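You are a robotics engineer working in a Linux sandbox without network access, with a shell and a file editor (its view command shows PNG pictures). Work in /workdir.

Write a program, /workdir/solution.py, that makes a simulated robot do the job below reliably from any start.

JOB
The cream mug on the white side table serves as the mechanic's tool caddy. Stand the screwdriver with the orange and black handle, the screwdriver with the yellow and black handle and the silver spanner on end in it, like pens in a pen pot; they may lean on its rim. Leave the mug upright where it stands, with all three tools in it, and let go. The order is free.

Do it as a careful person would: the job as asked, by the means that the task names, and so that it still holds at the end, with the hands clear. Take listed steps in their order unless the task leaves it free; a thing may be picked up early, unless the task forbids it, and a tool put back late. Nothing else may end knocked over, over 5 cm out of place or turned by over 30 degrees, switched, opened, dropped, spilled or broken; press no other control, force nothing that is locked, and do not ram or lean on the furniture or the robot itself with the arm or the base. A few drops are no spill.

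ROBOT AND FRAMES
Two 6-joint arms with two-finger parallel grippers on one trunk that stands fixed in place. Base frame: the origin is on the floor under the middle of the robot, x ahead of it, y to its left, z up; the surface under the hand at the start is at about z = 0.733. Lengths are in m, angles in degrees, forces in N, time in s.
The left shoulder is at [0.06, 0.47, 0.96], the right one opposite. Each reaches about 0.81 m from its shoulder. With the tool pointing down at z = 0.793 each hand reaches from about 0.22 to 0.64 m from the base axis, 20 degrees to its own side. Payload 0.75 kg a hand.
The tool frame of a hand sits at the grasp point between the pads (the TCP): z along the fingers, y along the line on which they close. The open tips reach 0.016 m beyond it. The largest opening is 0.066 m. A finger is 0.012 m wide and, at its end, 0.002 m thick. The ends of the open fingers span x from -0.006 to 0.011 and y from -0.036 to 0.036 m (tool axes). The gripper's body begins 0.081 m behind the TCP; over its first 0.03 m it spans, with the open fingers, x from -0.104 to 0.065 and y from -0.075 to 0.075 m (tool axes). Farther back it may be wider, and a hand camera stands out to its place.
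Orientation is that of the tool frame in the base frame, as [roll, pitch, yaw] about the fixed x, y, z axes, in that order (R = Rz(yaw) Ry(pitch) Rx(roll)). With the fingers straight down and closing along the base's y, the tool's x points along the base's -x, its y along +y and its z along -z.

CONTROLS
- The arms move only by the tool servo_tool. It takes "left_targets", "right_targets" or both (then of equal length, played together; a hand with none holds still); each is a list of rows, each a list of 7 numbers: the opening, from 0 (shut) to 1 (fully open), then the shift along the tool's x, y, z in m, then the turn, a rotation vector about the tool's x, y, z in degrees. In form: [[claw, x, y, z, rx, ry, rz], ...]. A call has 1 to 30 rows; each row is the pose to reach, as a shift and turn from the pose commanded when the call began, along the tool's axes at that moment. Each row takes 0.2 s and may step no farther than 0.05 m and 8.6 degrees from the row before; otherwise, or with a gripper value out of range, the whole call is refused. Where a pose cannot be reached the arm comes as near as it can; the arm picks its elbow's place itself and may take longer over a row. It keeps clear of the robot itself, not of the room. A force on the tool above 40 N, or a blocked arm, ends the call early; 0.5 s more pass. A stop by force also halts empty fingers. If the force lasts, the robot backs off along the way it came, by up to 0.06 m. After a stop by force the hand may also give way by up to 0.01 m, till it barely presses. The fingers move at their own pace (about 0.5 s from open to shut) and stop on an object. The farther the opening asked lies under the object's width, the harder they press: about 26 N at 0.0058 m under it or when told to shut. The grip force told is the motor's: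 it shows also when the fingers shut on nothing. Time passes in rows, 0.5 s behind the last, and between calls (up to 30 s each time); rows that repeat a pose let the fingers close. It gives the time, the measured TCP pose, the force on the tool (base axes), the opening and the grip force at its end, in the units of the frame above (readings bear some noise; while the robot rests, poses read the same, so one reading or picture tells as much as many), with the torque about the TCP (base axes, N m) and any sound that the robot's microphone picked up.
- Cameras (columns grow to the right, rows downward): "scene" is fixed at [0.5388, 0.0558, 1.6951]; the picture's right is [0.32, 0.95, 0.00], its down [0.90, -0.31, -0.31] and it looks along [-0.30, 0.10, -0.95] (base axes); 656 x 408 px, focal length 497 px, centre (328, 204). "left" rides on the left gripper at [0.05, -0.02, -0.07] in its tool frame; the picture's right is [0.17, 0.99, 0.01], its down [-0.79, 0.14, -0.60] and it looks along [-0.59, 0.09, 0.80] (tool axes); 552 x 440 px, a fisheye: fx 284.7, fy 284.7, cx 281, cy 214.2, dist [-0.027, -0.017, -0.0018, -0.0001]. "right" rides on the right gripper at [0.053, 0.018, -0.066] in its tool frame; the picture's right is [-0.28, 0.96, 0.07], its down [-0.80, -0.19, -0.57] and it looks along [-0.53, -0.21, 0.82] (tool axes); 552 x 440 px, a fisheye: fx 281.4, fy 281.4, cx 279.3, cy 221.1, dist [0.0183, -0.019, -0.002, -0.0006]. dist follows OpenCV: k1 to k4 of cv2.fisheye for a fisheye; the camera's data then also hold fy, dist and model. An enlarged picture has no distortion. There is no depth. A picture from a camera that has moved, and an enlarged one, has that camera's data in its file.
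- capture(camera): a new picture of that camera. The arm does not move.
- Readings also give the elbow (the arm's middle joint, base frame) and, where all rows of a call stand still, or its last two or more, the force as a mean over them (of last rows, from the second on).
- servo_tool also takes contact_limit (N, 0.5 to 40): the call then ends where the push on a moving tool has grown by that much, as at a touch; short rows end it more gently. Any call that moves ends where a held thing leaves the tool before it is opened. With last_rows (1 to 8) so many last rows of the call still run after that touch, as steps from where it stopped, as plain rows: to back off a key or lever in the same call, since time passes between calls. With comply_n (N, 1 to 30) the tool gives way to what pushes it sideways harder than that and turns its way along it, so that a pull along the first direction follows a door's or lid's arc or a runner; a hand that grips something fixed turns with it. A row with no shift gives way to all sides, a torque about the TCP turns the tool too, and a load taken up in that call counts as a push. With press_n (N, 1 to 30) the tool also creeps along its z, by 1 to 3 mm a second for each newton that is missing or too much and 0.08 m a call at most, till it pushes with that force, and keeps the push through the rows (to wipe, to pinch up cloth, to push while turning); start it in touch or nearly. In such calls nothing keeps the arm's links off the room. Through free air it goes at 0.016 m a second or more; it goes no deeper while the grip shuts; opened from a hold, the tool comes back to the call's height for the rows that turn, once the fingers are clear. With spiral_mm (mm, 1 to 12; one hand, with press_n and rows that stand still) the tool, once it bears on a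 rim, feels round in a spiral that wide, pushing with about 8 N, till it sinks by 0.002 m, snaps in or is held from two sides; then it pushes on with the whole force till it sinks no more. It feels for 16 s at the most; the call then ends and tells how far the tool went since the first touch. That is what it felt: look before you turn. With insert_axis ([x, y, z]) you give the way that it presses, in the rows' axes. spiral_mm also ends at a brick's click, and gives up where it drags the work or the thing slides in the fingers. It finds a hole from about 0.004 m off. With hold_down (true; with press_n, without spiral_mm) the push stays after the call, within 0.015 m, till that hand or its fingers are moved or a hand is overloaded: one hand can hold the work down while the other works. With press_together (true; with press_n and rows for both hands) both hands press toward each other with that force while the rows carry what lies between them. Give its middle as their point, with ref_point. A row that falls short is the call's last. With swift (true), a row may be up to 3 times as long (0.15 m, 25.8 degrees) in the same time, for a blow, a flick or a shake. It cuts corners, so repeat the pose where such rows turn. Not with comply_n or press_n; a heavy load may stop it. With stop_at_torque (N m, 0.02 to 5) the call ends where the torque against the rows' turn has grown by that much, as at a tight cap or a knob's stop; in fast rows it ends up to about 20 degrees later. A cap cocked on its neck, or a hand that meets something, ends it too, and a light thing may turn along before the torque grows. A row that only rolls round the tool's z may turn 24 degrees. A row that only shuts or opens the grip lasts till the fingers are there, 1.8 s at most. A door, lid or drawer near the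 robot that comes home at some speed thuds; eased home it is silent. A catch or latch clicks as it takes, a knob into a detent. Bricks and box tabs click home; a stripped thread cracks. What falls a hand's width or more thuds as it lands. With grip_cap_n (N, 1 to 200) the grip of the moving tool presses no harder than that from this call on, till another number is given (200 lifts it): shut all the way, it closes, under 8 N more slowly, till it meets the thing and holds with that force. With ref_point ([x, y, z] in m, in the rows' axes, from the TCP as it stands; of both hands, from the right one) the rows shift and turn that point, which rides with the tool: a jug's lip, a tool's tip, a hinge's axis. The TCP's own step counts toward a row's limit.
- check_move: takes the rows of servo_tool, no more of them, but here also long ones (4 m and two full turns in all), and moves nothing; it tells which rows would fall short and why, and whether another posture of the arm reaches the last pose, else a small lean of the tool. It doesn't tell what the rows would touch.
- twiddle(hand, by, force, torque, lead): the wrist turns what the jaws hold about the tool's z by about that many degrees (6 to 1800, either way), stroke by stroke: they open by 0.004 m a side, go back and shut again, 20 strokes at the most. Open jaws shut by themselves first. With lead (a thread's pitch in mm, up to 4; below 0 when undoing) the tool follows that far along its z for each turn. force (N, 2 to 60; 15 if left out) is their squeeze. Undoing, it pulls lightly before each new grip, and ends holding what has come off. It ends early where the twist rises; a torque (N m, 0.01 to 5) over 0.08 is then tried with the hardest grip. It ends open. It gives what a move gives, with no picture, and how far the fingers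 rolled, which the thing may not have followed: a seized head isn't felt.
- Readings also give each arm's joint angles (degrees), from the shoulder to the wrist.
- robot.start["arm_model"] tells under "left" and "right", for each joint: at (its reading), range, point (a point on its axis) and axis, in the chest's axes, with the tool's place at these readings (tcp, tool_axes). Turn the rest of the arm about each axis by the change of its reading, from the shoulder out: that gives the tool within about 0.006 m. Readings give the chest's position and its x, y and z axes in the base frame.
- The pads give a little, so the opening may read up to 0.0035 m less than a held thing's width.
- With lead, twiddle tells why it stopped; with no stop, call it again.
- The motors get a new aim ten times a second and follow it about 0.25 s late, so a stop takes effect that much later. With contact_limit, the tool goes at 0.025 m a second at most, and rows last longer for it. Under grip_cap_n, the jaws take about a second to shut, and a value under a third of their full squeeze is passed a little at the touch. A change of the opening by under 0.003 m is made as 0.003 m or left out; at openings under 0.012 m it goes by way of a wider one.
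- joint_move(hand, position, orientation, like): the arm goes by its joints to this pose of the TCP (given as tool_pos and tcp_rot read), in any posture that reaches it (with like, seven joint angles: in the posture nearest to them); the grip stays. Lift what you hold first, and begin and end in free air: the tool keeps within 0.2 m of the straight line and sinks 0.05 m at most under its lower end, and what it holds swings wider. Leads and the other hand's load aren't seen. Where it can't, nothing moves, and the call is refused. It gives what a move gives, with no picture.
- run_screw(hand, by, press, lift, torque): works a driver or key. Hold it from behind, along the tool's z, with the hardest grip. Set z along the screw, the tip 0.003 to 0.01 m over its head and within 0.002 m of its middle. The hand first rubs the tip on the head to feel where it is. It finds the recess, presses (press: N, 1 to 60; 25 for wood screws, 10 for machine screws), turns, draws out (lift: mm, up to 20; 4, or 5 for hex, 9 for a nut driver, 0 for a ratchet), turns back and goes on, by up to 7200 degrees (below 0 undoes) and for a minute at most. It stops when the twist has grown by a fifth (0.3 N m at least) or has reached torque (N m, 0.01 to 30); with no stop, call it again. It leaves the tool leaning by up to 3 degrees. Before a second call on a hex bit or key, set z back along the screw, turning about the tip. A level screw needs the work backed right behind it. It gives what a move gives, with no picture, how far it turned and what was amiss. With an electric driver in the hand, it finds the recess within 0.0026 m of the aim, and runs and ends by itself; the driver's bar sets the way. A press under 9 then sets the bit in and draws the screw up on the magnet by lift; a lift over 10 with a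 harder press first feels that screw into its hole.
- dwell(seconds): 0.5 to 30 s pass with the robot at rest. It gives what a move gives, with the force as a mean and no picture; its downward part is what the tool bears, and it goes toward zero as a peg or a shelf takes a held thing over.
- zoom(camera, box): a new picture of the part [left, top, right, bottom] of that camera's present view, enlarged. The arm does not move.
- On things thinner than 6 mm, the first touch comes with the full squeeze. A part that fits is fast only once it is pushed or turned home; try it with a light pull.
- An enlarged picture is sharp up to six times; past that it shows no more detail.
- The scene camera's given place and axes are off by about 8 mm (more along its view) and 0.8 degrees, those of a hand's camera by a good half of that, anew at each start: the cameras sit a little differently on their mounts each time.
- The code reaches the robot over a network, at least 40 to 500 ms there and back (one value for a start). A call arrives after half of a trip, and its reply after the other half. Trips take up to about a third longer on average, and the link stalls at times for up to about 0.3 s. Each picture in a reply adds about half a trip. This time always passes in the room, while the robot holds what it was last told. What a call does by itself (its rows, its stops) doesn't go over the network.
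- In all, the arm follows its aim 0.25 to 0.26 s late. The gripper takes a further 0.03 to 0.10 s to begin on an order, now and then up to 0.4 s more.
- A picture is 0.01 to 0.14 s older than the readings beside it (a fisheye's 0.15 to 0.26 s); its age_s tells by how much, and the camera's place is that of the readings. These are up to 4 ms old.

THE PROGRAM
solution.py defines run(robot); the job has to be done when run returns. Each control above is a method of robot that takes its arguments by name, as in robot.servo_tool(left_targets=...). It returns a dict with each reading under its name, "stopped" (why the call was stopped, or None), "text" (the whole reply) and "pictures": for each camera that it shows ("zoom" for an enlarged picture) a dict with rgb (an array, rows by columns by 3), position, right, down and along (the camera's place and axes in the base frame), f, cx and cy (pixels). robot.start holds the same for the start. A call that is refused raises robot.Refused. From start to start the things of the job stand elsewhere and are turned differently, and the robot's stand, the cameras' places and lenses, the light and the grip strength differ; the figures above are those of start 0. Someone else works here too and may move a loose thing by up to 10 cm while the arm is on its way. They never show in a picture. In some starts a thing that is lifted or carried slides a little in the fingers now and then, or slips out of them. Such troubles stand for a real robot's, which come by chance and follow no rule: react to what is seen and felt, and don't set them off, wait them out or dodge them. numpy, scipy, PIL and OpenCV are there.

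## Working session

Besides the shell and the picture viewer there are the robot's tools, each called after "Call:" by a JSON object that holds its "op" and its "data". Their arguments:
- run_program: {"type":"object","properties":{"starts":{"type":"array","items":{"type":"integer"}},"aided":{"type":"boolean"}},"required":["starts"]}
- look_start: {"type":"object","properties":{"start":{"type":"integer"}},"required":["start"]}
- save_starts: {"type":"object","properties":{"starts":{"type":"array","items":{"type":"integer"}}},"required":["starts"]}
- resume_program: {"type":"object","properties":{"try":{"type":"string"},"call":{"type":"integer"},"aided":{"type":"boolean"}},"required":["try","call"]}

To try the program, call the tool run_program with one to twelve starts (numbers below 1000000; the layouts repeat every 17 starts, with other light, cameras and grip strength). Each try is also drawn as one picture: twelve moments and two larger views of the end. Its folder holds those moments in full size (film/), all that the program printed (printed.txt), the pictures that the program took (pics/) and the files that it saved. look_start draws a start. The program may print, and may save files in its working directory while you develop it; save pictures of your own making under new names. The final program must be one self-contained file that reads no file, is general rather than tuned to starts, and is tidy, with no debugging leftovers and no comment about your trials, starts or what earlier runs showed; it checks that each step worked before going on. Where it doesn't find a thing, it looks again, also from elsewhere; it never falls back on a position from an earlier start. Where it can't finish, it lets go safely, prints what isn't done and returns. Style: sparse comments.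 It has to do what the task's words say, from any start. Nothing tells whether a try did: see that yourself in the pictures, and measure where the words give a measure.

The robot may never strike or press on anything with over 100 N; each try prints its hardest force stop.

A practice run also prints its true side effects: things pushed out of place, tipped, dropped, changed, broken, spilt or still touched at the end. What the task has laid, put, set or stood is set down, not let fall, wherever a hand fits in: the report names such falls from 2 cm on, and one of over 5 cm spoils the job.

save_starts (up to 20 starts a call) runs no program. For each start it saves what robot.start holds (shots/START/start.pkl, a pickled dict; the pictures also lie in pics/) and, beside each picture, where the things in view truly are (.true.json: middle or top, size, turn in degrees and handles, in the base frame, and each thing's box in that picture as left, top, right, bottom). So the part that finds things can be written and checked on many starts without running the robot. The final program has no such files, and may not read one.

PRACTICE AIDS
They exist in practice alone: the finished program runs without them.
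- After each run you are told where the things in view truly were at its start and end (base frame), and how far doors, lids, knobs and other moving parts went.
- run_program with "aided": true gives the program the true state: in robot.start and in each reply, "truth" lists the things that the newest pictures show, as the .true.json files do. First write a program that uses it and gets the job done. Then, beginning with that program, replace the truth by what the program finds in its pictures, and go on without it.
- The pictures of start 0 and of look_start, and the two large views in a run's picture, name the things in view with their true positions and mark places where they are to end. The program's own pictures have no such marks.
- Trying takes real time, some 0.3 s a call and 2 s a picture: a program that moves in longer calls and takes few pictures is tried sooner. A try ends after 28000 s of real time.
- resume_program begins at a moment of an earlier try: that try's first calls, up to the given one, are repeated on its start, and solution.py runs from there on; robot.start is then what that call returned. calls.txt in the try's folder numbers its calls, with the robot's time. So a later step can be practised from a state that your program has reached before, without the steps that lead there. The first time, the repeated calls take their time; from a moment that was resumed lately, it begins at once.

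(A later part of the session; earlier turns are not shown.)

```bash
cd /workdir && cat src/d_view.py
```

```text
# ---------------------------------------------------------------- pictures

def ramp(x, zero, one):
    return np.clip((x - zero) / (one - zero), 0, 1)


def blur(image, sigma):
    return cv2.GaussianBlur(image, (0, 0), sigma)


def lookup(image, pixels):
    grid = pixels.reshape(-1, pixels.shape[-2], 2).astype(np.float32)
    return cv2.remap(image, grid, None, cv2.INTER_LINEAR).reshape(pixels.shape[:-1] + image.shape[2:])


class View:
    """One picture with its camera, its edges, and its colours relative to the white table."""

    def __init__(self, picture, white=None):
        self.eye, self.moved = np.array(picture["position"], float), np.zeros(3)
        self.axes = Rotation.from_matrix(np.column_stack([picture[k] for k in ("right", "down", "along")])).as_matrix()
        self.focal = np.array([picture["f"], picture.get("fy", picture["f"])])
        self.centre = np.array([picture["cx"], picture["cy"]]) - 0.5
        self.fisheye = picture["dist"] if picture.get("model") == "fisheye" else None
        rgb = blur(picture["rgb"].astype(np.float32), 0.7)
        self.size = np.array(rgb.shape[1::-1])
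        self.white = self.table_colour(rgb) if white is None else white
        self.layers, self.blurred = {}, {}
        self.finger = np.zeros((2, 3))
        self.find_colours(rgb / self.white)
        self.find_edges(rgb / self.white)

    def move(self, shift):
        self.eye, self.moved = self.eye + shift, self.moved + shift

    def mask_finger(self, p, R, width):
        """Note the two planes through the camera that bound what the nearer finger hides."""
        side = np.sign((self.eye - p) @ R[:, 1])
        edge = np.array([[0.009, width / 2 - 0.0005, 0.016], [0.028, width / 2 + 0.0072, -0.05]]) * [1, side, 1]
        tip, root = p + edge @ R.T - self.eye
        self.finger = np.array([side * np.cross(root, tip), np.cross(tip, R[:, 1])])

    def hides(self, points):
        return ((points - self.eye) @ self.finger.T > 0).all(-1)

    def bend(self, angle):
        return angle * np.polyval([*self.fisheye[::-1], 1], np.minimum(angle, 1.3) ** 2)

    def project(self, points):
        d = (points - self.eye) @ self.axes
        if self.fisheye is None:
            scale = 1 / np.maximum(d[..., 2], 1e-4)
        else:
            off = np.hypot(d[..., 0], d[..., 1]) + 1e-9
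            scale = self.bend(np.arctan2(off, d[..., 2])) / off
        return d[..., :2] * scale[..., None] * self.focal + self.centre

    def rays(self, pixels):
        xy = (pixels - self.centre) / self.focal
        angles = np.linspace(0, 1.3, 200)
        angle = np.arctan(norm(xy)) if self.fisheye is None else np.interp(norm(xy), self.bend(angles), angles)
        return np.concatenate([unit(xy) * np.sin(angle)[..., None], np.cos(angle)[..., None]], -1) @ self.axes.T

    def on_plane(self, pixels, z):
        rays = self.rays(pixels)
        return self.eye + rays * (z - self.eye[2]) / np.minimum(rays[..., 2:], -1e-3)

    def shows(self, points):
        pixels = self.project(points)
        in_lens = self.fisheye is None or norm((pixels - self.centre) / self.focal) < 0.98
        return np.all((pixels > 2) & (pixels < self.size - 3), -1) & in_lens

    def table_colour(self, rgb):
        pixels = np.mgrid[2:self.size[0]:4, 2:self.size[1]:4].reshape(2, -1).T
        x, y, _ = self.on_plane(pixels, TABLE_GUESS).T
        inside = (x > 0.25) & (x < 0.62) & (np.abs(y) < 0.5)
        colours = rgb[pixels[:, 1], pixels[:, 0]][inside if inside.sum() > 200 else slice(None)]
        low, high = np.percentile(colours.sum(1), [65, 92])
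        return np.maximum(np.median(colours[(colours.sum(1) >= low) & (colours.sum(1) <= high)], 0), 1)

    def find_colours(self, rgb):
        red, green, blue = np.moveaxis(rgb, -1, 0)
        light = rgb.max(-1)
        warmth = (red - blue) / (red + 0.08)
        hue = (green - blue) / np.maximum(red - blue, 0.02)
        vivid = ramp(warmth, 0.33, 0.45)
        self.layers.update({
            "yellow screwdriver": vivid * ramp(hue, 0.5, 0.62) * ramp(hue, 1.25, 1.1),
            "orange screwdriver": vivid * ramp(hue, 0.58, 0.46) * ramp(hue, 0.03, 0.12),
            "cream": ramp(warmth, 0.05, 0.11) * ramp(warmth, 0.45, 0.35) * ramp(light, 0.2, 0.3),
            "dark": ramp(light, 0.55, 0.42) * (1 - vivid),
            "table": ramp(light, 0.55, 0.75) * ramp(np.abs(warmth), 0.13, 0.07),
            "light": light})

    def find_edges(self, rgb):
        red, green, blue = np.moveaxis(np.log(rgb + 0.15), -1, 0)
        planes = np.dstack([(red + green + blue) / 3, 2 * blur(red - green, 1), 2 * blur(blue - (red + green) / 2, 1)])
        gx, gy = cv2.Scharr(planes, -1, 1, 0) / 32, cv2.Scharr(planes, -1, 0, 1) / 32
        a, b = (gx * gx - gy * gy).sum(-1), 2 * (gx * gy).sum(-1)
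        strength, angle = np.hypot(a, b) ** 0.5, np.arctan2(b, a) / 2
        self.normals = np.dstack([np.cos(angle), np.sin(angle)])
        dx, dy = np.moveaxis(self.normals * strength[..., None] * 10000, -1, 0).astype(np.int16)
        crisp = cv2.morphologyEx(strength, cv2.MORPH_TOPHAT, np.ones((7, 7)))
        self.edges = (cv2.Canny(dx, dy, 100, 180, L2gradient=True) > 0) * ramp(crisp, 0.005, 0.035)
        brighter = np.sign(gx[..., 0] * self.normals[..., 0] + gy[..., 0] * self.normals[..., 1])
        self.layers["edge"] = np.dstack([np.cos(2 * angle), np.sin(2 * angle)]) * self.edges[..., None]
        self.layers["step"] = self.normals * (self.edges * brighter)[..., None]
        self.layers["busy"] = self.edges

    def sample(self, layer, pixels, sigma):
        if (layer, sigma) not in self.blurred:
            gain = 2.5 * sigma if layer in ("edge", "step", "busy") else 1
            self.blurred[layer, sigma] = gain * blur(self.layers[layer].astype(np.float32), sigma)
        return lookup(self.blurred[layer, sigma], pixels)

    def sigma(self, points, slack):
        """The blur in pixels that forgives slack metres at these points."""
        pixels = slack * self.focal[0] / norm(points.reshape(-1, 3).mean(0) - self.eye)
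        return float(1.5 ** np.clip(np.round(np.log(pixels) / np.log(1.5)), 0, 6))

    def colour_at(self, layer, points, slack):
        return self.sample(layer, self.project(points), self.sigma(points, slack))

    def edge_at(self, points, tangents, slack, signed=False):
        """How well an edge runs along each tangent; if signed, it must be darker to its left."""
        pixels = self.project(points)
        tx, ty = np.moveaxis(unit(self.project(points + 2e-4 * tangents) - pixels), -1, 0)
        a, b = np.moveaxis(self.sample("step" if signed else "edge", pixels, self.sigma(points, slack)), -1, 0)
        match = b * tx - a * ty if signed else a * (ty * ty - tx * tx) - 2 * b * tx * ty
        return np.tanh(1.3 * np.maximum(match, 0))

    def edge_seeds(self, z):
        """Places and bearings, on the plane at z, of the edges near the table top."""
        near_table = blur(self.layers["table"].astype(np.float32), 12) > 0.3
        rows, columns = np.nonzero((self.edges > 0.5) & near_table)
        pixels = np.c_[columns, rows].astype(float)
        points = self.on_plane(pixels, z)
        bearings = bearing(self.on_plane(pixels + self.normals[rows, columns][:, ::-1] * [1, -1], z) - points)
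        keep = np.flatnonzero((points[:, 0] > 0.1) & (points[:, 0] < 0.8) & (np.abs(points[:, 1]) < 0.8))
        keep = keep[::len(keep) // 3000 + 1]
        return points[keep], bearings[keep]


def arc(middle, radius, degrees):
    return middle + radius * heading(np.array(degrees)), heading(np.array(degrees) + 90)


def stroke(a, b, count):
    return np.linspace(a, b, count + 2)[1:-1], np.tile(unit(np.subtract(b, a)), (count, 1))


def drawing(parts):
    """Points and tangents of arcs and strokes."""
    return np.array([np.vstack(column) for column in zip(*parts)])


DRIVER_SIDE = drawing([arc([0.008, 0.008, 0], 0.008, [98, 106, 115, 126, 140, 156, 170]),
                       stroke([0.005, 0.016, 0], [0.06, 0.016, 0], 6),
                       stroke([0.056, 0.0165, 0], [0.083, 0.0118, 0], 3),
                       stroke([0.081, 0.012, 0], [0.095, 0.013, 0], 2),
                       arc([0.095, 0.007, 0], 0.006, [85, 78, 71, 63, 52, 35]),
                       stroke([0.125, 0.003, 0], [0.208, 0.003, 0], 7)])
HEAD, RING = np.array([0.0145, 0, 0.0005]), np.array([0.163, 0, 0.0042])
SPANNER_BODY = drawing([arc(RING - 0.001 * UP, 0.0105, range(-100, 101, 40)),
                        arc(HEAD, 0.0146, [55, 75, 95, 115, -55, -75, -95, -115]),
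                        arc(HEAD + 0.0015 * UP, 0.0146, [160, 180, 200]),
                        *[stroke([0.04, y * 0.0069, 0], [0.152, y * 0.0059, 0], 9) for y in (1, -1)],
                        *[stroke([0.026, y * 0.0097, 0], [0.044, y * 0.0069, 0], 2) for y in (1, -1)]])
SPANNER_HOLE = drawing([arc(RING, 0.0072, range(0, 360, 36))])
SPANNER_JAW = drawing([stroke([-0.013, y * 0.0067, 0.002], [0.002, y * 0.0067, 0.002], 3) for y in (1, -1)]
                      + [stroke([0.002, y * 0.0067, 0.002], [0.0057, 0, 0.002], 1) for y in (1, -1)]) @ turn(UP, -15)
SPANNER_JAW[0] += HEAD
FINGERS = drawing([stroke(*(np.array(ends) * [1, y, 1])[::y], count) for y in (1, -1) for *ends, count in (
    ([0.0138, 0.0499, -0.014], [0.0079, 0.0363, 0.016], 8), ([0.0079, 0.0335, 0.016], [-0.0017, 0.0335, 0.016], 4),
    ([-0.0017, 0.0335, 0.016], [-0.0163, 0.0375, -0.024], 8))])


def driver_match(view, tool, slack):
    """How well a screwdriver's outline and colours fit the picture, from 0 to 1."""
    (s, radius, _), (run, rise, _) = DRIVER_SIDE.transpose(0, 2, 1)
    slope = rise / run
    axis, sight = tool.axis[..., None, :], (view.eye - tool.end)[..., None, :]
    ahead = (sight * axis).sum(-1)
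    facing = sight - ahead[..., None] * axis
    away, facing = norm(facing), unit(facing)
    across = np.cross(axis, facing)
    cos = (radius + slope * (ahead - s)) / away
    on_outline = np.abs(cos) < 1
    cos = np.clip(cos, -1, 1)[..., None]
    outline = 0
    for side in (1, -1):
        radial = cos * facing + side * np.sqrt(1 - cos ** 2) * across
        points = tool.along(s) + radius[:, None] * radial
        tangents = unit(np.cross(radial - slope[:, None] * axis, view.eye - points))
        outline = outline + (view.edge_at(points, tangents, slack) * on_outline).sum(-1)
    outline = outline / (2 * np.maximum(on_outline.sum(-1), 10))

    def skin(layer, stations):
        middle, r = tool.along(stations), DRIVER.radius(stations)[:, None]
        points = np.concatenate([middle + r * (0.8 * facing + side * across) for side in (0.55, -0.55)], -2)
        return view.colour_at(layer, points, slack).mean(-1)

    cap, collar = skin(tool.name, [0.004, 0.009, 0.015]), skin(tool.name, [0.087, 0.092, 0.097])
    colours = (cap + skin("dark", [0.026, 0.04, 0.058, 0.074]) + collar) / 3
    point = view.edge_at(tool.along([0.204]), across, slack) + view.colour_at("dark", tool.along([0.197]), slack)
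    return (0.5 * outline + 0.42 * colours + 0.04 * point[..., 0]) * ramp(cap + collar, -0.6, 0.6)


def spanner_match(view, tool, slack, on_table):
    """How well the spanner's edges fit, on either face; on the table there must be none just outside them."""
    def placed(points):
        return tool.end[..., None, :] + points @ np.swapaxes(tool.axes, -1, -2)

    def edges(part, signed=False):
        points, tangents = placed(part[0]), part[1] @ np.swapaxes(tool.axes, -1, -2)
        return np.where(view.hides(points), 0.6, view.edge_at(points, tangents, slack, signed)).mean(-1)

    jaw = np.maximum(edges(SPANNER_JAW), edges(SPANNER_JAW * [1, -1, 1]))
    hole = (edges(SPANNER_HOLE) + edges(SPANNER_HOLE, on_table)) / 2
    shank = tool.along(np.linspace(0.025, 0.15, 8))
    painted = sum(view.colour_at(name, shank, slack).mean(-1) for name in KINDS if KINDS[name] is DRIVER)
    match = 0.65 * edges(SPANNER_BODY) + 0.2 * hole + 0.15 * jaw - 0.5 * painted
    if not on_table:
        return match
    gap = 0.002 + 2 * slack + 2 * norm(tool.tip - view.eye).mean() / view.focal[0]
    s = np.linspace(0.005, 0.165, 9)
    around = [np.c_[s, y * (SPANNER.radius(s) + gap), 0 * s] for y in (1, -1)]
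    around += [[x, y, 0] for x in (-gap, SPANNER.length + 2 * gap + 0.004) for y in (-0.008, 0, 0.008)]
    return match - 0.5 * view.colour_at("busy", placed(np.vstack(around)), slack).mean(-1)


def tool_match(view, tool, slack, on_table):
    return driver_match(view, tool, slack) if tool.kind is DRIVER else spanner_match(view, tool, slack, on_table)


RIM = heading(np.arange(0, 360, 10))


def rim_marks(view, mug, slack):
    """For each place round the rim: does the picture show a cream rim with the shaded inside next to it?"""
    top = mug[..., None, :] + (MUG_HEIGHT - 0.001) * UP
    step = view.edge_at(top + MUG_INNER * RIM, np.cross(UP, RIM), slack, signed=True)
    cream = np.minimum(view.colour_at("cream", top + (MUG_INNER - 0.003) * RIM, slack),
                       view.colour_at("cream", top + (MUG_INNER + 0.0015) * RIM, slack) + 0.4)
    return step * cream


def search(match, guesses, steps, slacks, rivals=3):
    """Climb match(x, slack) from the best distinct guesses; returns the best x and its match."""
    rng = np.random.default_rng(0)
    steps = np.array(steps, float)
    if not len(guesses):
        return np.zeros(len(steps)), 0.0
    values = np.concatenate([match(part, slacks[0]) for part in np.array_split(guesses, len(guesses) // 1500 + 1)])
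    means = []
    for _ in range(rivals):
        means.append(guesses[values.argmax()])
        values[norm((guesses - means[-1]) / steps) < 4] = -1
    means = np.array(means)
    spread = np.tile(np.diag(steps), (rivals, 1, 1))
    for slack in np.repeat(slacks, 4):
        x = means[:, None] + rng.standard_normal((rivals, 100, spread.shape[1])) @ spread
        x += 0.04 * steps * rng.standard_normal(x.shape)
        best = np.take_along_axis(x, np.argsort(-match(x, slack))[:, :15, None], 1)
        spread = 1.2 * (best - means[:, None]) / np.sqrt(15)
        means = best.mean(1)
    values = match(means, slacks[-1])
    return means[values.argmax()], float(values.max())


def scatter(reach, count):
    return np.random.default_rng(0).uniform(-1, 1, (count, len(reach))) * reach


def camera_error(view, p, R):
    """How far a hand's camera is from its given place, in the tool's axes, judged by the open fingers."""
    def match(x, slack):
        return view.edge_at(p + (FINGERS[0] - x[..., None, :]) @ R.T, FINGERS[1] @ R.T, slack, signed=True).mean(-1)

    return search(match, scatter(np.full(3, 0.018), 3000), [0.002] * 3, [0.002, 0.001, 0.0005])


def find_mug(view, table):
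    def match(x, slack):
        return rim_marks(view, x, slack).mean(-1) - (20 * (x[..., 2] - table)) ** 2

    points, bearings = view.edge_seeds(table + MUG_HEIGHT)
    guesses = np.vstack([points + MUG_INNER * heading(bearings + side) - MUG_HEIGHT * UP for side in (90, -90)])
    return search(match, guesses, [0.003, 0.003, 0.003], [0.003, 0.001])


def find_lying(view, name, table):
    def tool(x):
        return flat_tool(name, x[..., :2], x[..., 2], x[..., 3:])

    def match(x, slack):
        t = tool(x)
        beside = np.concatenate([t.along([0.02, 0.06, 0.1, 0.14]) + side * t.axes[..., None, :, 1]
                                 for side in (0.03, -0.03)], -2)
        on_table = view.colour_at("table", beside, slack).mean(-1)
        return tool_match(view, t, slack, True) * ramp(on_table, -0.3, 0.7) - (5 * (x[..., 3] - table)) ** 2

    kind = KINDS[name]
    station = 0.045 if kind is DRIVER else 0.09
    points, bearings = view.edge_seeds(table + kind.axis_height)
    guesses = []
    for flip, side in itertools.product((0, 180), (90, -90)):
        on_axis = points + kind.radius(station) * heading(bearings + side)
        middle = on_axis + (kind.length / 2 - station) * heading(bearings + flip)
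        guesses.append(np.c_[middle[:, :2], bearings + flip, np.full(len(points), table)])
    x, value = search(match, np.vstack(guesses), [0.004, 0.004, 4, 0.004], [0.003, 0.0015, 0.001], 5)
    return tool(x), value


def find_standing(view, name, mug):
    """Fit a tool with its tip on the mug's floor; x[:2] is the tip's place and x[2:] where it passes the rim."""
    def tool(x):
        foot, rest = x[..., :2] @ [X, Y] + MUG_FLOOR * UP, x[..., 2:] @ [X, Y] + MUG_HEIGHT * UP
        return leaning_tool(name, mug + foot, mug + rest)

    def match(x, slack):
        foot, rest = x[..., :2], x[..., 2:]
        outside = np.maximum(np.maximum(norm(foot) - MUG_INNER, norm(rest) - MUG_RADIUS), 0)
        value = tool_match(view, tool(x), slack, False) - 30 * outside
        if KINDS[name] is DRIVER:
            return value
        # The spanner is faint in the mug: it must also lean on the rim and cover it there.
        out = heading(bearing(rest)[..., None] + [-5, 0, 5])
        rim = view.edge_at(mug + MUG_HEIGHT * UP + MUG_INNER * out, np.cross(UP, out), 0.0015, signed=True).mean(-1)
        upright = np.maximum(0.031 - norm(rest), 0) + np.maximum(0.05 - norm(rest - foot), 0)
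        return value - 0.3 * rim - 30 * upright

    guesses = scatter(np.full(4, MUG_INNER), 12000)
    x, value = search(match, guesses, [0.004, 0.004, 0.002, 0.002], [0.003, 0.0015, 0.0008], 5)
    return tool(x), value


def refit_tool(view, guess, about, reach, stiffness, on_table):
    """Fit a tool within reach (as in Tool.varied) of a guess; stiffness is what each full departure costs."""
    def match(x, slack):
        return tool_match(view, guess.varied(x, about), slack, on_table) - (x / reach) ** 2 @ stiffness

    steps = np.minimum(reach, [0.005, 0.003, 0.005, 2.5, 3])
    x, value = search(match, scatter(reach, 4500), steps, [0.003, 0.0015, 0.0007, 0.0007])
    tool = guess.varied(x, about)
    return tool, value / max(view.shows(tool.balls()[0]).mean(), 0.55)


def find_handle(view, mug):
    """The way the mug's handle points, or None."""
    out = heading(np.arange(0, 360, 4))[:, None]
    across = np.cross(UP, out)
    crest = mug + np.array([0.046, 0.053, 0.06, 0.067])[:, None] * out + 0.076 * UP
    sides = sum(view.edge_at(crest + side * across, out, 0.0015) for side in (0.006, -0.006)) / 2
    beside = sum(view.colour_at("cream", crest + side * across, 0.0015) for side in (0.014, -0.014)) / 2
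    match = (view.colour_at("cream", crest, 0.0015) * (sides + 1 - beside) / 2).mean(1)
    return out[match.argmax(), 0] if match.max() > 0.25 else None


def mug_match(view, rim, up, slack):
    """How well a mug seen from close above fits, by its rim and its floor; rim is the rim's middle."""
    rim, up = rim[..., None, :], up[..., None, :]
    around = unit(np.cross(up, RIM))
    out = np.cross(around, up)

    def off_axis(points, depth):
        rays, centre = points - view.eye, rim - depth * up - view.eye
        return norm(rays * ((centre * up).sum(-1) / (rays * up).sum(-1))[..., None] - centre)

    lip = view.colour_at("cream", rim + (MUG_INNER + 0.001) * out, slack)
    inner = view.edge_at(rim + MUG_INNER * out - 0.001 * up, around, slack, signed=True)
    outer = view.edge_at(rim + MUG_RADIUS * out - 0.002 * up, around, slack)
    beyond, floor = rim + (MUG_RADIUS + 0.004) * out, rim - MUG_DEPTH * up + (MUG_INNER - 0.0015) * out
    past_wall = np.minimum(off_axis(beyond, MUG_HEIGHT), off_axis(beyond, MUG_HEIGHT / 3)) > MUG_RADIUS
    wrong = (view.colour_at("cream", beyond, slack) * past_wall
             + view.colour_at("table", rim + (MUG_INNER - 0.002) * out, slack))
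    bottom = (view.edge_at(floor, around, slack, signed=True) * view.colour_at("cream", floor + 0.004 * out, slack)
              * (off_axis(floor, 0) < MUG_INNER - 0.002))
    return (lip * (0.4 * inner + 0.3 * outer) + 0.4 * bottom - 0.3 * wrong).mean(-1)


class MugFix:
    """The rim's middle, and the tilt that the hand's camera sees in the mug, which is the hand's own error."""

    def __init__(self, mug):
        self.state = np.r_[mug + MUG_HEIGHT * UP, 0, 0]
        self.doubt = np.array([0.018, 0.018, 0.01, 4, 4])
        self.found = False

    @staticmethod
    def tilt(state):
        return turn(X, state[..., 3]) @ turn(Y, state[..., 4])

    def look(self, view, tcp):
        """Refine the fix; returns whether the view bears it out, as far as the fingers let it be seen."""
        def righted(x):
            return np.concatenate([tcp + apply(np.swapaxes(self.tilt(x), -1, -2), x[..., :3] - tcp), x[..., 3:]], -1)

        def match(x, slack):
            departure = norm((righted(x) - self.state) / self.doubt)
            return mug_match(view, x[..., :3], self.tilt(x)[..., 2], slack) - 0.005 * departure ** 2

        expected = tcp + self.tilt(self.state) @ (self.state[:3] - tcp)
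        x = np.r_[expected, self.state[3:]]
        for reach in (self.doubt * [3.5, 3.5, 2, 0.5, 0.5], [0, 0, 0, 10, 10]):
            x, value = search(match, x + scatter(reach, 2500), [0.003, 0.003, 0.005, 2, 2], [0.002, 0.001, 0.0007])
        if value > 0.12:
            self.state, self.doubt, self.found = righted(x), np.array([0.007, 0.007, 0.006, 1.5, 1.5]), True
            return True
        glimpsed = value > 0.04 and norm(x[:3] - expected) < 0.015
        return self.found and (glimpsed or view.hides(expected + MUG_INNER * RIM).mean() > 0.7)

    def off_axis(self, arm):
        """How far the held tool's tip is from the mug's axis."""
        return norm((arm.p + self.tilt(self.state).T @ arm.R @ arm.held.tip - self.state[:3])[:2])

    def pose(self, way, held, above_rim):
        return self.state[:3] - MUG_HEIGHT * UP + way.tcp(held, above_rim), self.tilt(self.state) @ way.R
```

```bash
cd /workdir && cat src/e_plan.py
```

```text
# ---------------------------------------------------------------- plans

LOOKS = (0.12, 0.02, -0.04)


@dataclass
class Grasp:
    """A pose of the hand in a lying tool's axes, with the fingertips on the table. May be a batch."""
    station: np.ndarray
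    p: np.ndarray
    R: np.ndarray
    back: np.ndarray
    cost: np.ndarray
    direct: np.ndarray

    def __getitem__(self, i):
        return Grasp(*(part[i] for part in vars(self).values()))

    def pose(self, tool, above=0.0):
        return tool.end + apply(tool.axes, self.p + above * self.back), tool.axes @ self.R


def list_grasps(kind, stations, rolls):
    """The direct ones suit the mug: the tip will hang down, in sight of the hand's camera."""
    pitches, swings = (11, 4, 17, 23, 32, 39, 45, -3, -13, -24, -35, -43), (0, 180, 20, -20, 160, 200)
    station, pitch, roll, swing = np.transpose(list(itertools.product(stations, pitches, rolls, swings)))
    R = turn(X, roll) @ turn(Y, -pitch) @ turn(UP, swing) @ FINGERS_DOWN
    depth = ((R @ fingertips(kind.opening).T)[:, 2].min(1) + kind.axis_height) / -R[:, 2, 2]
    cost = ((pitch - 11) / 30) ** 2 + (roll / max(rolls) * 2) ** 2 + 0.5 * (swing > 90) + 2 * (swing % 180 != 0)
    direct = (swing == 0) & (station == stations[0]) & (pitch > 0) & (pitch < 20) & (np.abs(roll) < 0.7 * max(rolls))
    return Grasp(station, station[:, None] * X + depth[:, None] * R[..., 2], R, turn(X, roll)[..., 2],
                 cost + 25 * np.abs(station - stations[0]), direct)


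GRASPS = {DRIVER: list_grasps(DRIVER, (0.047, 0.063, 0.03, 0.087, 0.017), (0, 8, -8, 16, -16, 23, -23, 30, -30)),
          SPANNER: list_grasps(SPANNER, (0.055, 0.08, 0.105, 0.13, 0.04, 0.145), (0, 4, -4, 8, -8))}
DIRECT = {kind: grasps[grasps.direct] for kind, grasps in GRASPS.items()}


def shortfall(value, enough, least):
    """0 from enough upward, rising to 1 at least, and infinite below that."""
    return np.where(value < least, np.inf, np.maximum((enough - value) / (enough - least), 0) ** 2)


def grasp_cost(world, hand, tool, grasp):
    """What each grasp of a lying tool costs; infinite where the hand cannot get there."""
    q = np.stack([inverse(hand, *grasp.pose(tool, above)) for above in (0, 0.04, 0.08)], -2)
    cost = grasp.cost + 2 * shortfall(joint_margin(q).min(-1), 14, 0)
    cost = np.where(np.ptp(q, axis=-2).max(-1) < 1, cost, np.inf)
    able = np.isfinite(cost)
    to_fixed, to_all = (world.clearance(hand, q[able], tool.kind.opening, skip=skip, on_table=True).min(-1)
                        for skip in (list(world.lying), [tool.name]))
    cost[able] += np.where(to_fixed > 0.005, 3 * (np.maximum(0.03 - to_all, 0) / 0.023) ** 2, np.inf)
    return cost


def best_grasp(world, hand, tool, grasps):
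    cost = grasp_cost(world, hand, tool, grasps)
    return grasps[world.choose(cost)], cost.min()


def plan_place(world, hand, tool, grasp, taker):
    """A free place on the table where hand can lay the tool and taker can best pick it up, and its cost."""
    x, y, yaw = np.mgrid[0.23:0.58:0.03, -0.3:0.56:0.035, -180:180:15].reshape(3, -1)
    places = flat_tool(tool.name, np.c_[x, y, 0 * x] + (tool.kind.length / 2 - 0.05) * heading(yaw), yaw, world.height)
    cost = 3 * shortfall(world.room_for(places), 0.065, 0.03) + grasp_cost(world, hand, places, grasp)
    places, cost = places[np.isfinite(cost)], cost[np.isfinite(cost)]
    if not len(cost):
        return None, np.inf
    swing = inverse(hand, *grasp.pose(places)) - inverse(hand, *grasp.pose(tool))
    later = grasp_cost(world, taker, places[:, None], DIRECT[tool.kind]).min(1)
    nearer = 6 + 10 * norm(places.at(0.05)[:, :2] - [0.34, 0.2 * SIDE[taker]])
    cost += np.minimum(later, nearer) + 0.1 * np.abs(swing).max(1) + norm(places.at(0.1) - tool.at(0.1))
    return places[world.choose(cost)], cost.min()


def plan_relay(world, tool, taker):
    """The cost, hand and grasp for moving a tool to a better place."""
    options = []
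    for hand in HANDS:
        grasps = GRASPS[tool.kind]
        cost = grasp_cost(world, hand, tool, grasps)
        for camera_side in (grasps.R[:, 0, 0] < 0, grasps.R[:, 0, 0] > 0):
            i = world.choose(np.where(camera_side, cost, np.inf))
            if camera_side[i] and np.isfinite(cost[i]):
                options.append((cost[i] + plan_place(world, hand, tool, grasps[i], taker)[1], hand, grasps[i]))
    return min(options, key=lambda o: o[0], default=(np.inf, None, None))


@dataclass
class Insertion:
    """A way into the mug: the hand's axes, the way the tool leans, and the tip's place halfway and on the floor."""
    R: np.ndarray
    lean: np.ndarray
    halfway: np.ndarray
    foot: np.ndarray

    def tip(self, above_rim):
        """The tip's place, from the mug's base."""
        a, b = (np.interp(above_rim, (-MUG_DEPTH, LOOKS[2], LOOKS[1]), share) for share in ((0, 1, 0.13), (1, 0, 0)))
        return a * self.halfway + b * self.foot + (MUG_HEIGHT + above_rim) * UP

    def tcp(self, held, above_rim):
        return self.tip(above_rim) - apply(self.R, held.tip)

    def aside(self):
        """The step of the opened fingers that hands the leaning tool over to the rim."""
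        across = self.R[..., 1]
        return 0.014 * (across * self.lean).sum(-1, keepdims=True) * across

    def outcome(self, name, mug):
        rest = (MUG_INNER - KINDS[name].radius(0.095)) * self.lean + MUG_HEIGHT * UP
        return leaning_tool(name, mug + 1.15 * self.foot + MUG_FLOOR * UP, mug + rest)


def frame(first, second):
    second = unit(second - (second * first).sum(-1, keepdims=True) * first)
    return np.stack([first, second, np.cross(first, second)], -1)


def plan_insertion(world, hand, held):
    """The best way into the mug for a tool held like this, and its cost."""
    sways = range(-90, 91, 15) if held.kind is DRIVER else range(-45, 46, 15)
    azimuth, sway, skew = np.transpose(list(itertools.product(range(-180, 180, 10), sways, range(-54, 55, 27))))
    lean, tilt = heading(azimuth + sway), np.radians(held.kind.lean)
    R = frame(-np.cos(tilt) * UP - np.sin(tilt) * lean, heading(azimuth)) @ frame(held.axis, UP).T
    ways = Insertion(R, lean, -0.02 * heading(azimuth + sway + skew), -0.026 * heading(azimuth + sway + skew / 3))

    p = np.stack([world.mug + ways.tcp(held, above) for above in (*LOOKS, -0.065, -MUG_DEPTH)], 1)
    centres, radii = held.carried_to(p, R[:, None]).balls(40)
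    leaving = np.stack([p[:, -1] + ways.aside() - back * R[..., 2] for back in (0, 0.06)], 1)
    q = inverse(hand, np.concatenate([p, leaving], 1), R[:, None])
    cost = 3 * shortfall(joint_margin(q).min(1), 22, 3) + np.where(np.ptp(q, axis=1).max(1) < 1.2, 0, np.inf)
    cost += 3 * shortfall(world.clearance(hand, q, 0.05, skip=["mug", *world.standing]).min(1), 0.06, 0.02)
    cost += 12 * shortfall(world.clearance(hand, q, 0.05, skip=["mug"]).min(1), 0.03, -0.01)
    tips = np.stack([world.mug + ways.tip(above) for above in np.linspace(LOOKS[1], -MUG_DEPTH, 15)], 1)
    for other in world.standing.values():
        cost += 4 * shortfall((other.distance(centres) - radii).min((1, 2)), 0.008, -0.04)
        # A tip that lands on the spanner's flat slides down it and shoves the mug.
        cost += (20 if other.kind is SPANNER else 3) * shortfall(other.distance(tips).min(1), 0.014, -0.02)
    cost += 0.6 * (sway / max(sways)) ** 2 + (skew / 90) ** 2
    for other in world.lying.values():
        if other.name != held.name:
            cost += 3 * shortfall(norm((world.mug + 0.075 * lean - other.at(0.05))[:, :2]), 0.16, 0)
    i = world.choose(cost)
    return Insertion(R[i], lean[i], ways.halfway[i], ways.foot[i]), cost.min()


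def plan_step(world, tool, relays):
    """The hand and grasp for a lying tool, and the hand that it is first to be laid ready for, if any."""
    usual = tool.seen_from(*DIRECT[tool.kind][0].pose(tool))
    into_mug = {hand: plan_insertion(world, hand, usual)[1] for hand in HANDS}
    grasps = {hand: best_grasp(world, hand, tool, DIRECT[tool.kind]) for hand in HANDS}
    taker = min(HANDS, key=lambda hand: into_mug[hand] + min(grasps[hand][1], 1.5 + 2 * relays))
    if not np.isfinite(into_mug[taker]):
        return None
    grasp, cost = grasps[taker]
    if cost > 2 + 2 * relays:
        relay_cost, hand, relay_grasp = plan_relay(world, tool, taker)
        if relay_cost < cost:
            return hand, relay_grasp, taker
    return (taker, grasp, None) if np.isfinite(cost) else None


def plan_hover(world, hand, tool, grasp):
    """Joint angles above a grasp from which the hand's camera sees the whole tool, if there is room for that."""
    p, R = grasp.pose(tool, 0.08)
    shift = (tool.seen_from(p, R).at(tool.kind.length / 2)[0] + 0.04) * R[:, 0] * [1, 1, 0]
    part, rise = np.transpose(list(itertools.product((1, 0.5, 0), np.arange(0, 0.13, 0.02))))
    q = inverse(hand, p + part[:, None] * shift + rise[:, None] * UP, R)
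    room = np.minimum(world.clearance(hand, q, FULL_OPENING, skip=[tool.name]), 0.04)
    margin = np.minimum(joint_margin(q), 20)
    able = (margin > -3) & (np.abs(q - inverse(hand, p, R)).max(1) < 1)
    return q[np.where(able, room + 0.001 * margin + 0.01 * part - 0.05 * rise, -1).argmax()]


def plan_sightings(world, arm, p, R):
    """Joint angles near a pose above the mug that show it to the camera: between the fingers, then past them."""
    rim = world.mug + MUG_HEIGHT * UP
    roll = bearing((p - rim) @ R) - 0.9 * bearing(arm.camera)
    between = inverse(arm.hand, p, R @ turn(UP, roll + np.array([0, 6, -6])))

    nodded = R @ turn(Y, np.arange(-60, 1, 5))
    eye, ray = p + nodded @ arm.camera, nodded @ [-0.3, -0.25 * SIDE[arm.hand], 1]
    shift = rim - eye - ray * (rim - eye)[:, 2:] / np.minimum(ray[:, 2:], -0.1)
    past = inverse(arm.hand, p + shift, nodded)
    cost = (10 * norm(shift) + shortfall(joint_margin(past), 10, 0)
            + shortfall(world.clearance(arm.hand, past, arm.width, arm.held), 0.03, 0.005))
    return [*between, past[cost.argmin()]] if np.isfinite(cost.min()) else between
```

```bash
cd /workdir && cat src/f_job.py
```

```text
# ---------------------------------------------------------------- the job

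OUTLOOKS = ((0.33, 0.4, 0), (0.35, 0.12, -25), (0.47, 0.25, -150))


def check(stopped):
    if stopped:
        raise Setback(stopped)


class Job:
    def __init__(self, robot):
        self.robot, self.world = robot, World()
        self.arms = {hand: Arm(robot, hand) for hand in HANDS}
        self.whites, self.glimpses = {}, {}
        self.seen_in_mug = set()
        self.attempts = dict.fromkeys(KINDS, 0)
        self.relays = dict.fromkeys(KINDS, 0)

    def view(self, camera, over_table=False):
        picture = self.robot.capture(camera=camera)["pictures"][camera]
        view = View(picture, None if over_table else self.whites[camera])
        self.whites[camera] = view.white
        if camera in self.arms:
            self.arms[camera].place_camera(view)
        else:
            view.move(self.world.scene_error)
        return view

    def close_up(self, camera, view, middle, radius):
        half = np.minimum(radius * view.focal[0] / norm(middle - view.eye), view.size / 2)
        centre = np.clip(view.project(middle), half, view.size - half)
        box = [int(v) for v in (*(centre - half), *(centre + half))]
        near = View(self.robot.zoom(camera=camera, box=box)["pictures"]["zoom"], view.white)
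        near.move(view.moved)
        return near

    def park(self, but=None):
        for arm in self.arms.values():
            if arm is not but and np.abs(arm.q - arm.parking).max() > 0.15:
                check(arm.follow(route(self.world, arm, arm.parking)))

    def travel(self, arm, q):
        self.park(but=arm)
        if arm.held is None:
            arm.opening = FULL_OPENING
        check(arm.follow(route(self.world, arm, q)))

    def outlooks(self):
        """Views of the table: the scene camera's, then the hands' from several places."""
        self.world.overview = self.view("scene", over_table=True)
        yield "scene", self.world.overview
        for hand, (x, y, yaw) in itertools.product(HANDS, OUTLOOKS):
            p = np.array([x, SIDE[hand] * y, self.world.height + 0.28])
            self.travel(self.arms[hand], inverse(hand, p, turn(UP, SIDE[hand] * yaw) @ FINGERS_DOWN))
            yield hand, self.view(hand, over_table=True)

    def survey(self):
        """Find the mug and each tool, on the table or in the mug."""
        world = self.world
        self.park()
        missing, world.lying, self.seen_in_mug = ["mug", *KINDS], {}, set()
        self.glimpses = {name: [] for name in KINDS}
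        for camera, view in self.outlooks():
            mug, match = find_mug(view, world.height)
            near = self.close_up(camera, view, mug + 0.11 * UP, 0.125) if match > 0.3 else None
            if near and "mug" in missing:
                rim = view.on_plane(view.project(mug + MUG_HEIGHT * UP), world.height + MUG_HEIGHT)
                world.mug, world.mug_handle = rim - MUG_HEIGHT * UP, find_handle(near, mug)
                missing.remove("mug")
            missing = [name for name in missing if name == "mug" or not self.locate(name, view, near, mug)]
            if not missing:
                return
        if "mug" in missing:
            raise Setback("the mug is not seen standing upright")
        for name in filter(self.glimpses.get, missing):
            matches, places = zip(*self.glimpses[name])
            world.lay(places[world.choose(-5 * np.array(matches))])

    def locate(self, name, view, near, mug):
        world, kind = self.world, KINDS[name]
        lying, on_table = find_lying(view, name, world.height)
        standing, in_mug = find_standing(near, name, mug) if near else (None, 0)
        lying = flat_tool(name, lying.at(kind.length / 2), bearing(lying.axis), world.height)
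        if on_table > max(kind.sure_match, in_mug):
            world.lay(lying)
            return True
        if on_table > max(kind.lying_match, in_mug):
            self.glimpses[name].append((on_table, lying))
        if in_mug > kind.sure_match:
            world.standing[name] = standing.shifted(world.mug - mug)
        if in_mug > kind.standing_match and name in world.standing:
            self.seen_in_mug.add(name)
        return name in self.seen_in_mug

    def close_in(self, arm, tool, grasp):
        """Bring the open fingers just over a lying tool in two looks; returns it as seen, and levelled."""
        self.travel(arm, plan_hover(self.world, arm.hand, tool, grasp))
        thickness = 2 * tool.kind.axis_height
        for first, reach, above in ((True, [0.045, 0.045, 0.025, 10, 7], 0.022 + 0.7 * thickness),
                                    (False, [0.014, 0.014, 0.012, 5, 7], 0.011 + 0.6 * thickness)):
            view = self.view(arm.hand, over_table=first)
            seen, match = refit_tool(view, tool, grasp.station, reach, [0.02, 0.02, 0.1, 0.02, 0.05], True)
            if match < tool.kind.lying_match:
                raise Setback(f"the {tool.name} is not where it was")
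            tool = seen.turned_to(turn(UP, bearing(seen.axis)) @ turn(Y, tool.kind.droop), grasp.station)
            arm.opening = FULL_OPENING if first else tool.kind.opening
            arm.way_out = grasp.pose(tool, 0.07)
            level = (arm.p - grasp.pose(tool)[0])[2] - 0.015
            if level > 0.06:
                check(arm.line(*grasp.pose(tool, level)))
            check(arm.line(*grasp.pose(tool, above)))
        return seen, tool

    def pick(self, arm, expected, grasp):
        world, name = self.world, expected.name
        seen, tool = self.close_in(arm, expected, grasp)
        up = tool.axes @ grasp.back
        arm.line(*grasp.pose(tool, 0.011), speed=0.04)
        arm.press(-up, 3, 12)
        if (arm.p - grasp.pose(tool)[0]) @ up > 0.015:
            raise Setback(f"the fingers did not get round the {name}")
        table = arm.p[2] + (fingertips(arm.width) @ arm.R[2]).min()
        arm.grip(0.0, rows=5)
        if abs(arm.width - 2 * tool.kind.radius(grasp.station)) > 0.006:
            raise Setback(f"the fingers missed the {name}")

        # The pads have centred the tool and squared it up.
        held = seen.seen_from(arm.p, arm.R)
        held = held.turned_to(frame(unit(held.axis * [1, 0, 1]), np.sign(held.axes[1, 1]) * Y), grasp.station)
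        arm.held, arm.grasp = held.shifted(-held.end[1] * Y), grasp
        del world.lying[name]
        drift = np.clip(0.5 * (tool.at(grasp.station) - expected.at(grasp.station)), -0.015, 0.015)
        world.correct(np.r_[drift[:2], np.clip(table - world.height, -0.012, 0.012)])

        overhang = PLATE_FRONT + 0.025 - min(tool.end[0], tool.tip[0])
        if overhang > 0:
            check(arm.line(arm.p + 0.012 * UP))
            check(arm.line(arm.p + overhang * X))
        check(arm.line(arm.p + 0.04 * UP))
        arm.way_out = None

    def look_at_held(self, arm):
        """See how the tool now lies in the fingers; returns the view."""
        view, held = self.view(arm.hand), arm.held.carried_to(arm.p, arm.R)
        view.mask_finger(arm.p, arm.R, arm.width)
        seen, match = refit_tool(view, held, arm.grasp.station, held.kind.play, [0.03, 0.06, 0.06, 0.06, 0.1], False)
        if match < held.kind.held_match - 0.01 * self.world.setbacks:
            raise Setback(f"the {held.name} lies askew in the fingers")
        arm.held = seen.seen_from(arm.p, arm.R)
        return view

    def lay_down(self, arm, taker):
        world, grasp = self.world, arm.grasp
        place, _ = plan_place(world, arm.hand, arm.held.carried_to(arm.p, arm.R), grasp, taker)
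        if place is None:
            raise Setback("there is no room on the table")
        self.travel(arm, inverse(arm.hand, *grasp.pose(place, 0.06)))
        arm.way_out = grasp.pose(place, 0.06)
        check(arm.line(*grasp.pose(place, 0.015)))
        arm.press(-UP, 3, 12)
        arm.grip(place.kind.opening)
        arm.held, world.lying[place.name] = None, place
        self.withdraw(arm)

    def sight_mug(self, arm, way):
        fix = MugFix(self.world.mug)
        for q in plan_sightings(self.world, arm, *fix.pose(way, arm.held, LOOKS[0])):
            self.travel(arm, q)
            if fix.look(self.look_at_held(arm), arm.p):
                return fix
        raise Setback("the mug is not where it was")

    def insert(self, arm):
        world, name = self.world, arm.held.name
        self.look_at_held(arm)
        way, cost = plan_insertion(world, arm.hand, arm.held)
        if not np.isfinite(cost):
            raise Setback("the mug is out of reach")
        fix = self.sight_mug(arm, way)
        arm.way_out = fix.pose(way, arm.held, LOOKS[0] - 0.01)
        check(arm.line(*arm.way_out))
        for above in LOOKS[1:]:
            check(arm.line(*fix.pose(way, arm.held, above), speed=0.05))
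            if not fix.look(self.look_at_held(arm), arm.p) or (above < 0 and fix.off_axis(arm) > MUG_RADIUS):
                raise Setback(f"the mug is not under the {name}")
            check(arm.line(*fix.pose(way, arm.held, above - 0.006), speed=0.04))
        check(arm.line(*fix.pose(way, arm.held, 0.012 - MUG_DEPTH), speed=0.03))
        check(arm.press(-UP, 3.5, 10))
        self.look_at_held(arm)
        if fix.off_axis(arm) > MUG_RADIUS + 0.005 or (arm.p - fix.pose(way, arm.held, -MUG_DEPTH)[0])[2] > 0.025:
            raise Setback(f"the {name} did not reach the mug's floor")
        arm.grip(min(arm.width + 0.03, FULL_OPENING), rows=8)
        arm.held, world.standing[name] = None, way.outcome(name, world.mug)
        arm.way_out = arm.p + way.aside() - 0.06 * arm.R[:, 2], arm.R
        check(arm.line(arm.p + way.aside(), speed=0.02))
        self.withdraw(arm)

    def withdraw(self, arm):
        way_out, arm.way_out = arm.way_out, None
        if way_out:
            if arm.held is None and arm.opening == 0:
                arm.grip(min(arm.width + 0.03, FULL_OPENING))
            check(arm.line(*way_out, speed=0.05))

    def free_hands(self):
        for arm in self.arms.values():
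            self.withdraw(arm)
            if arm.held is not None:
                self.lay_down(arm, arm.hand)

    def advance(self):
        """Put the next tool into the mug, or move it to where it can be picked up for that."""
        world = self.world
        for name in sorted(world.lying, key=lambda name: (self.attempts[name] // 5, list(KINDS).index(name))):
            step = plan_step(world, world.lying[name], self.relays[name])
            if step is None:
                continue
            hand, grasp, taker = step
            self.attempts[name] += 1
            self.pick(self.arms[hand], world.lying[name], grasp)
            if taker:
                self.lay_down(self.arms[hand], taker)
                self.relays[name] += 1
            else:
                self.relays[name] = 0
                self.insert(self.arms[hand])
                world.setbacks = 0
            return
        raise Setback("no further tool is within reach")

    def attempt(self, step):
        try:
            step()
        except (Setback, self.robot.Refused) as trouble:
            print("Setback:", trouble)
            self.world.setbacks += 1
            return False
        return True

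    def work(self):
        vain_searches = 0
        while self.world.setbacks < 10 and vain_searches < 2:
            if self.attempt(self.free_hands) and self.attempt(self.survey):
                if len(self.seen_in_mug) == len(KINDS) or sum(self.attempts.values()) > 24:
                    break
                if self.world.lying:
                    self.attempt(self.advance)
                else:
                    vain_searches += 1
        for step in (self.free_hands, self.park):
            any(self.attempt(step) for _ in range(3))
        left = [name for name in KINDS if name not in self.seen_in_mug]
        print("Not done: not seen in the mug: " + ", ".join(left) if left else "All three tools stand in the mug.")


def run(robot):
    Job(robot).work()
```

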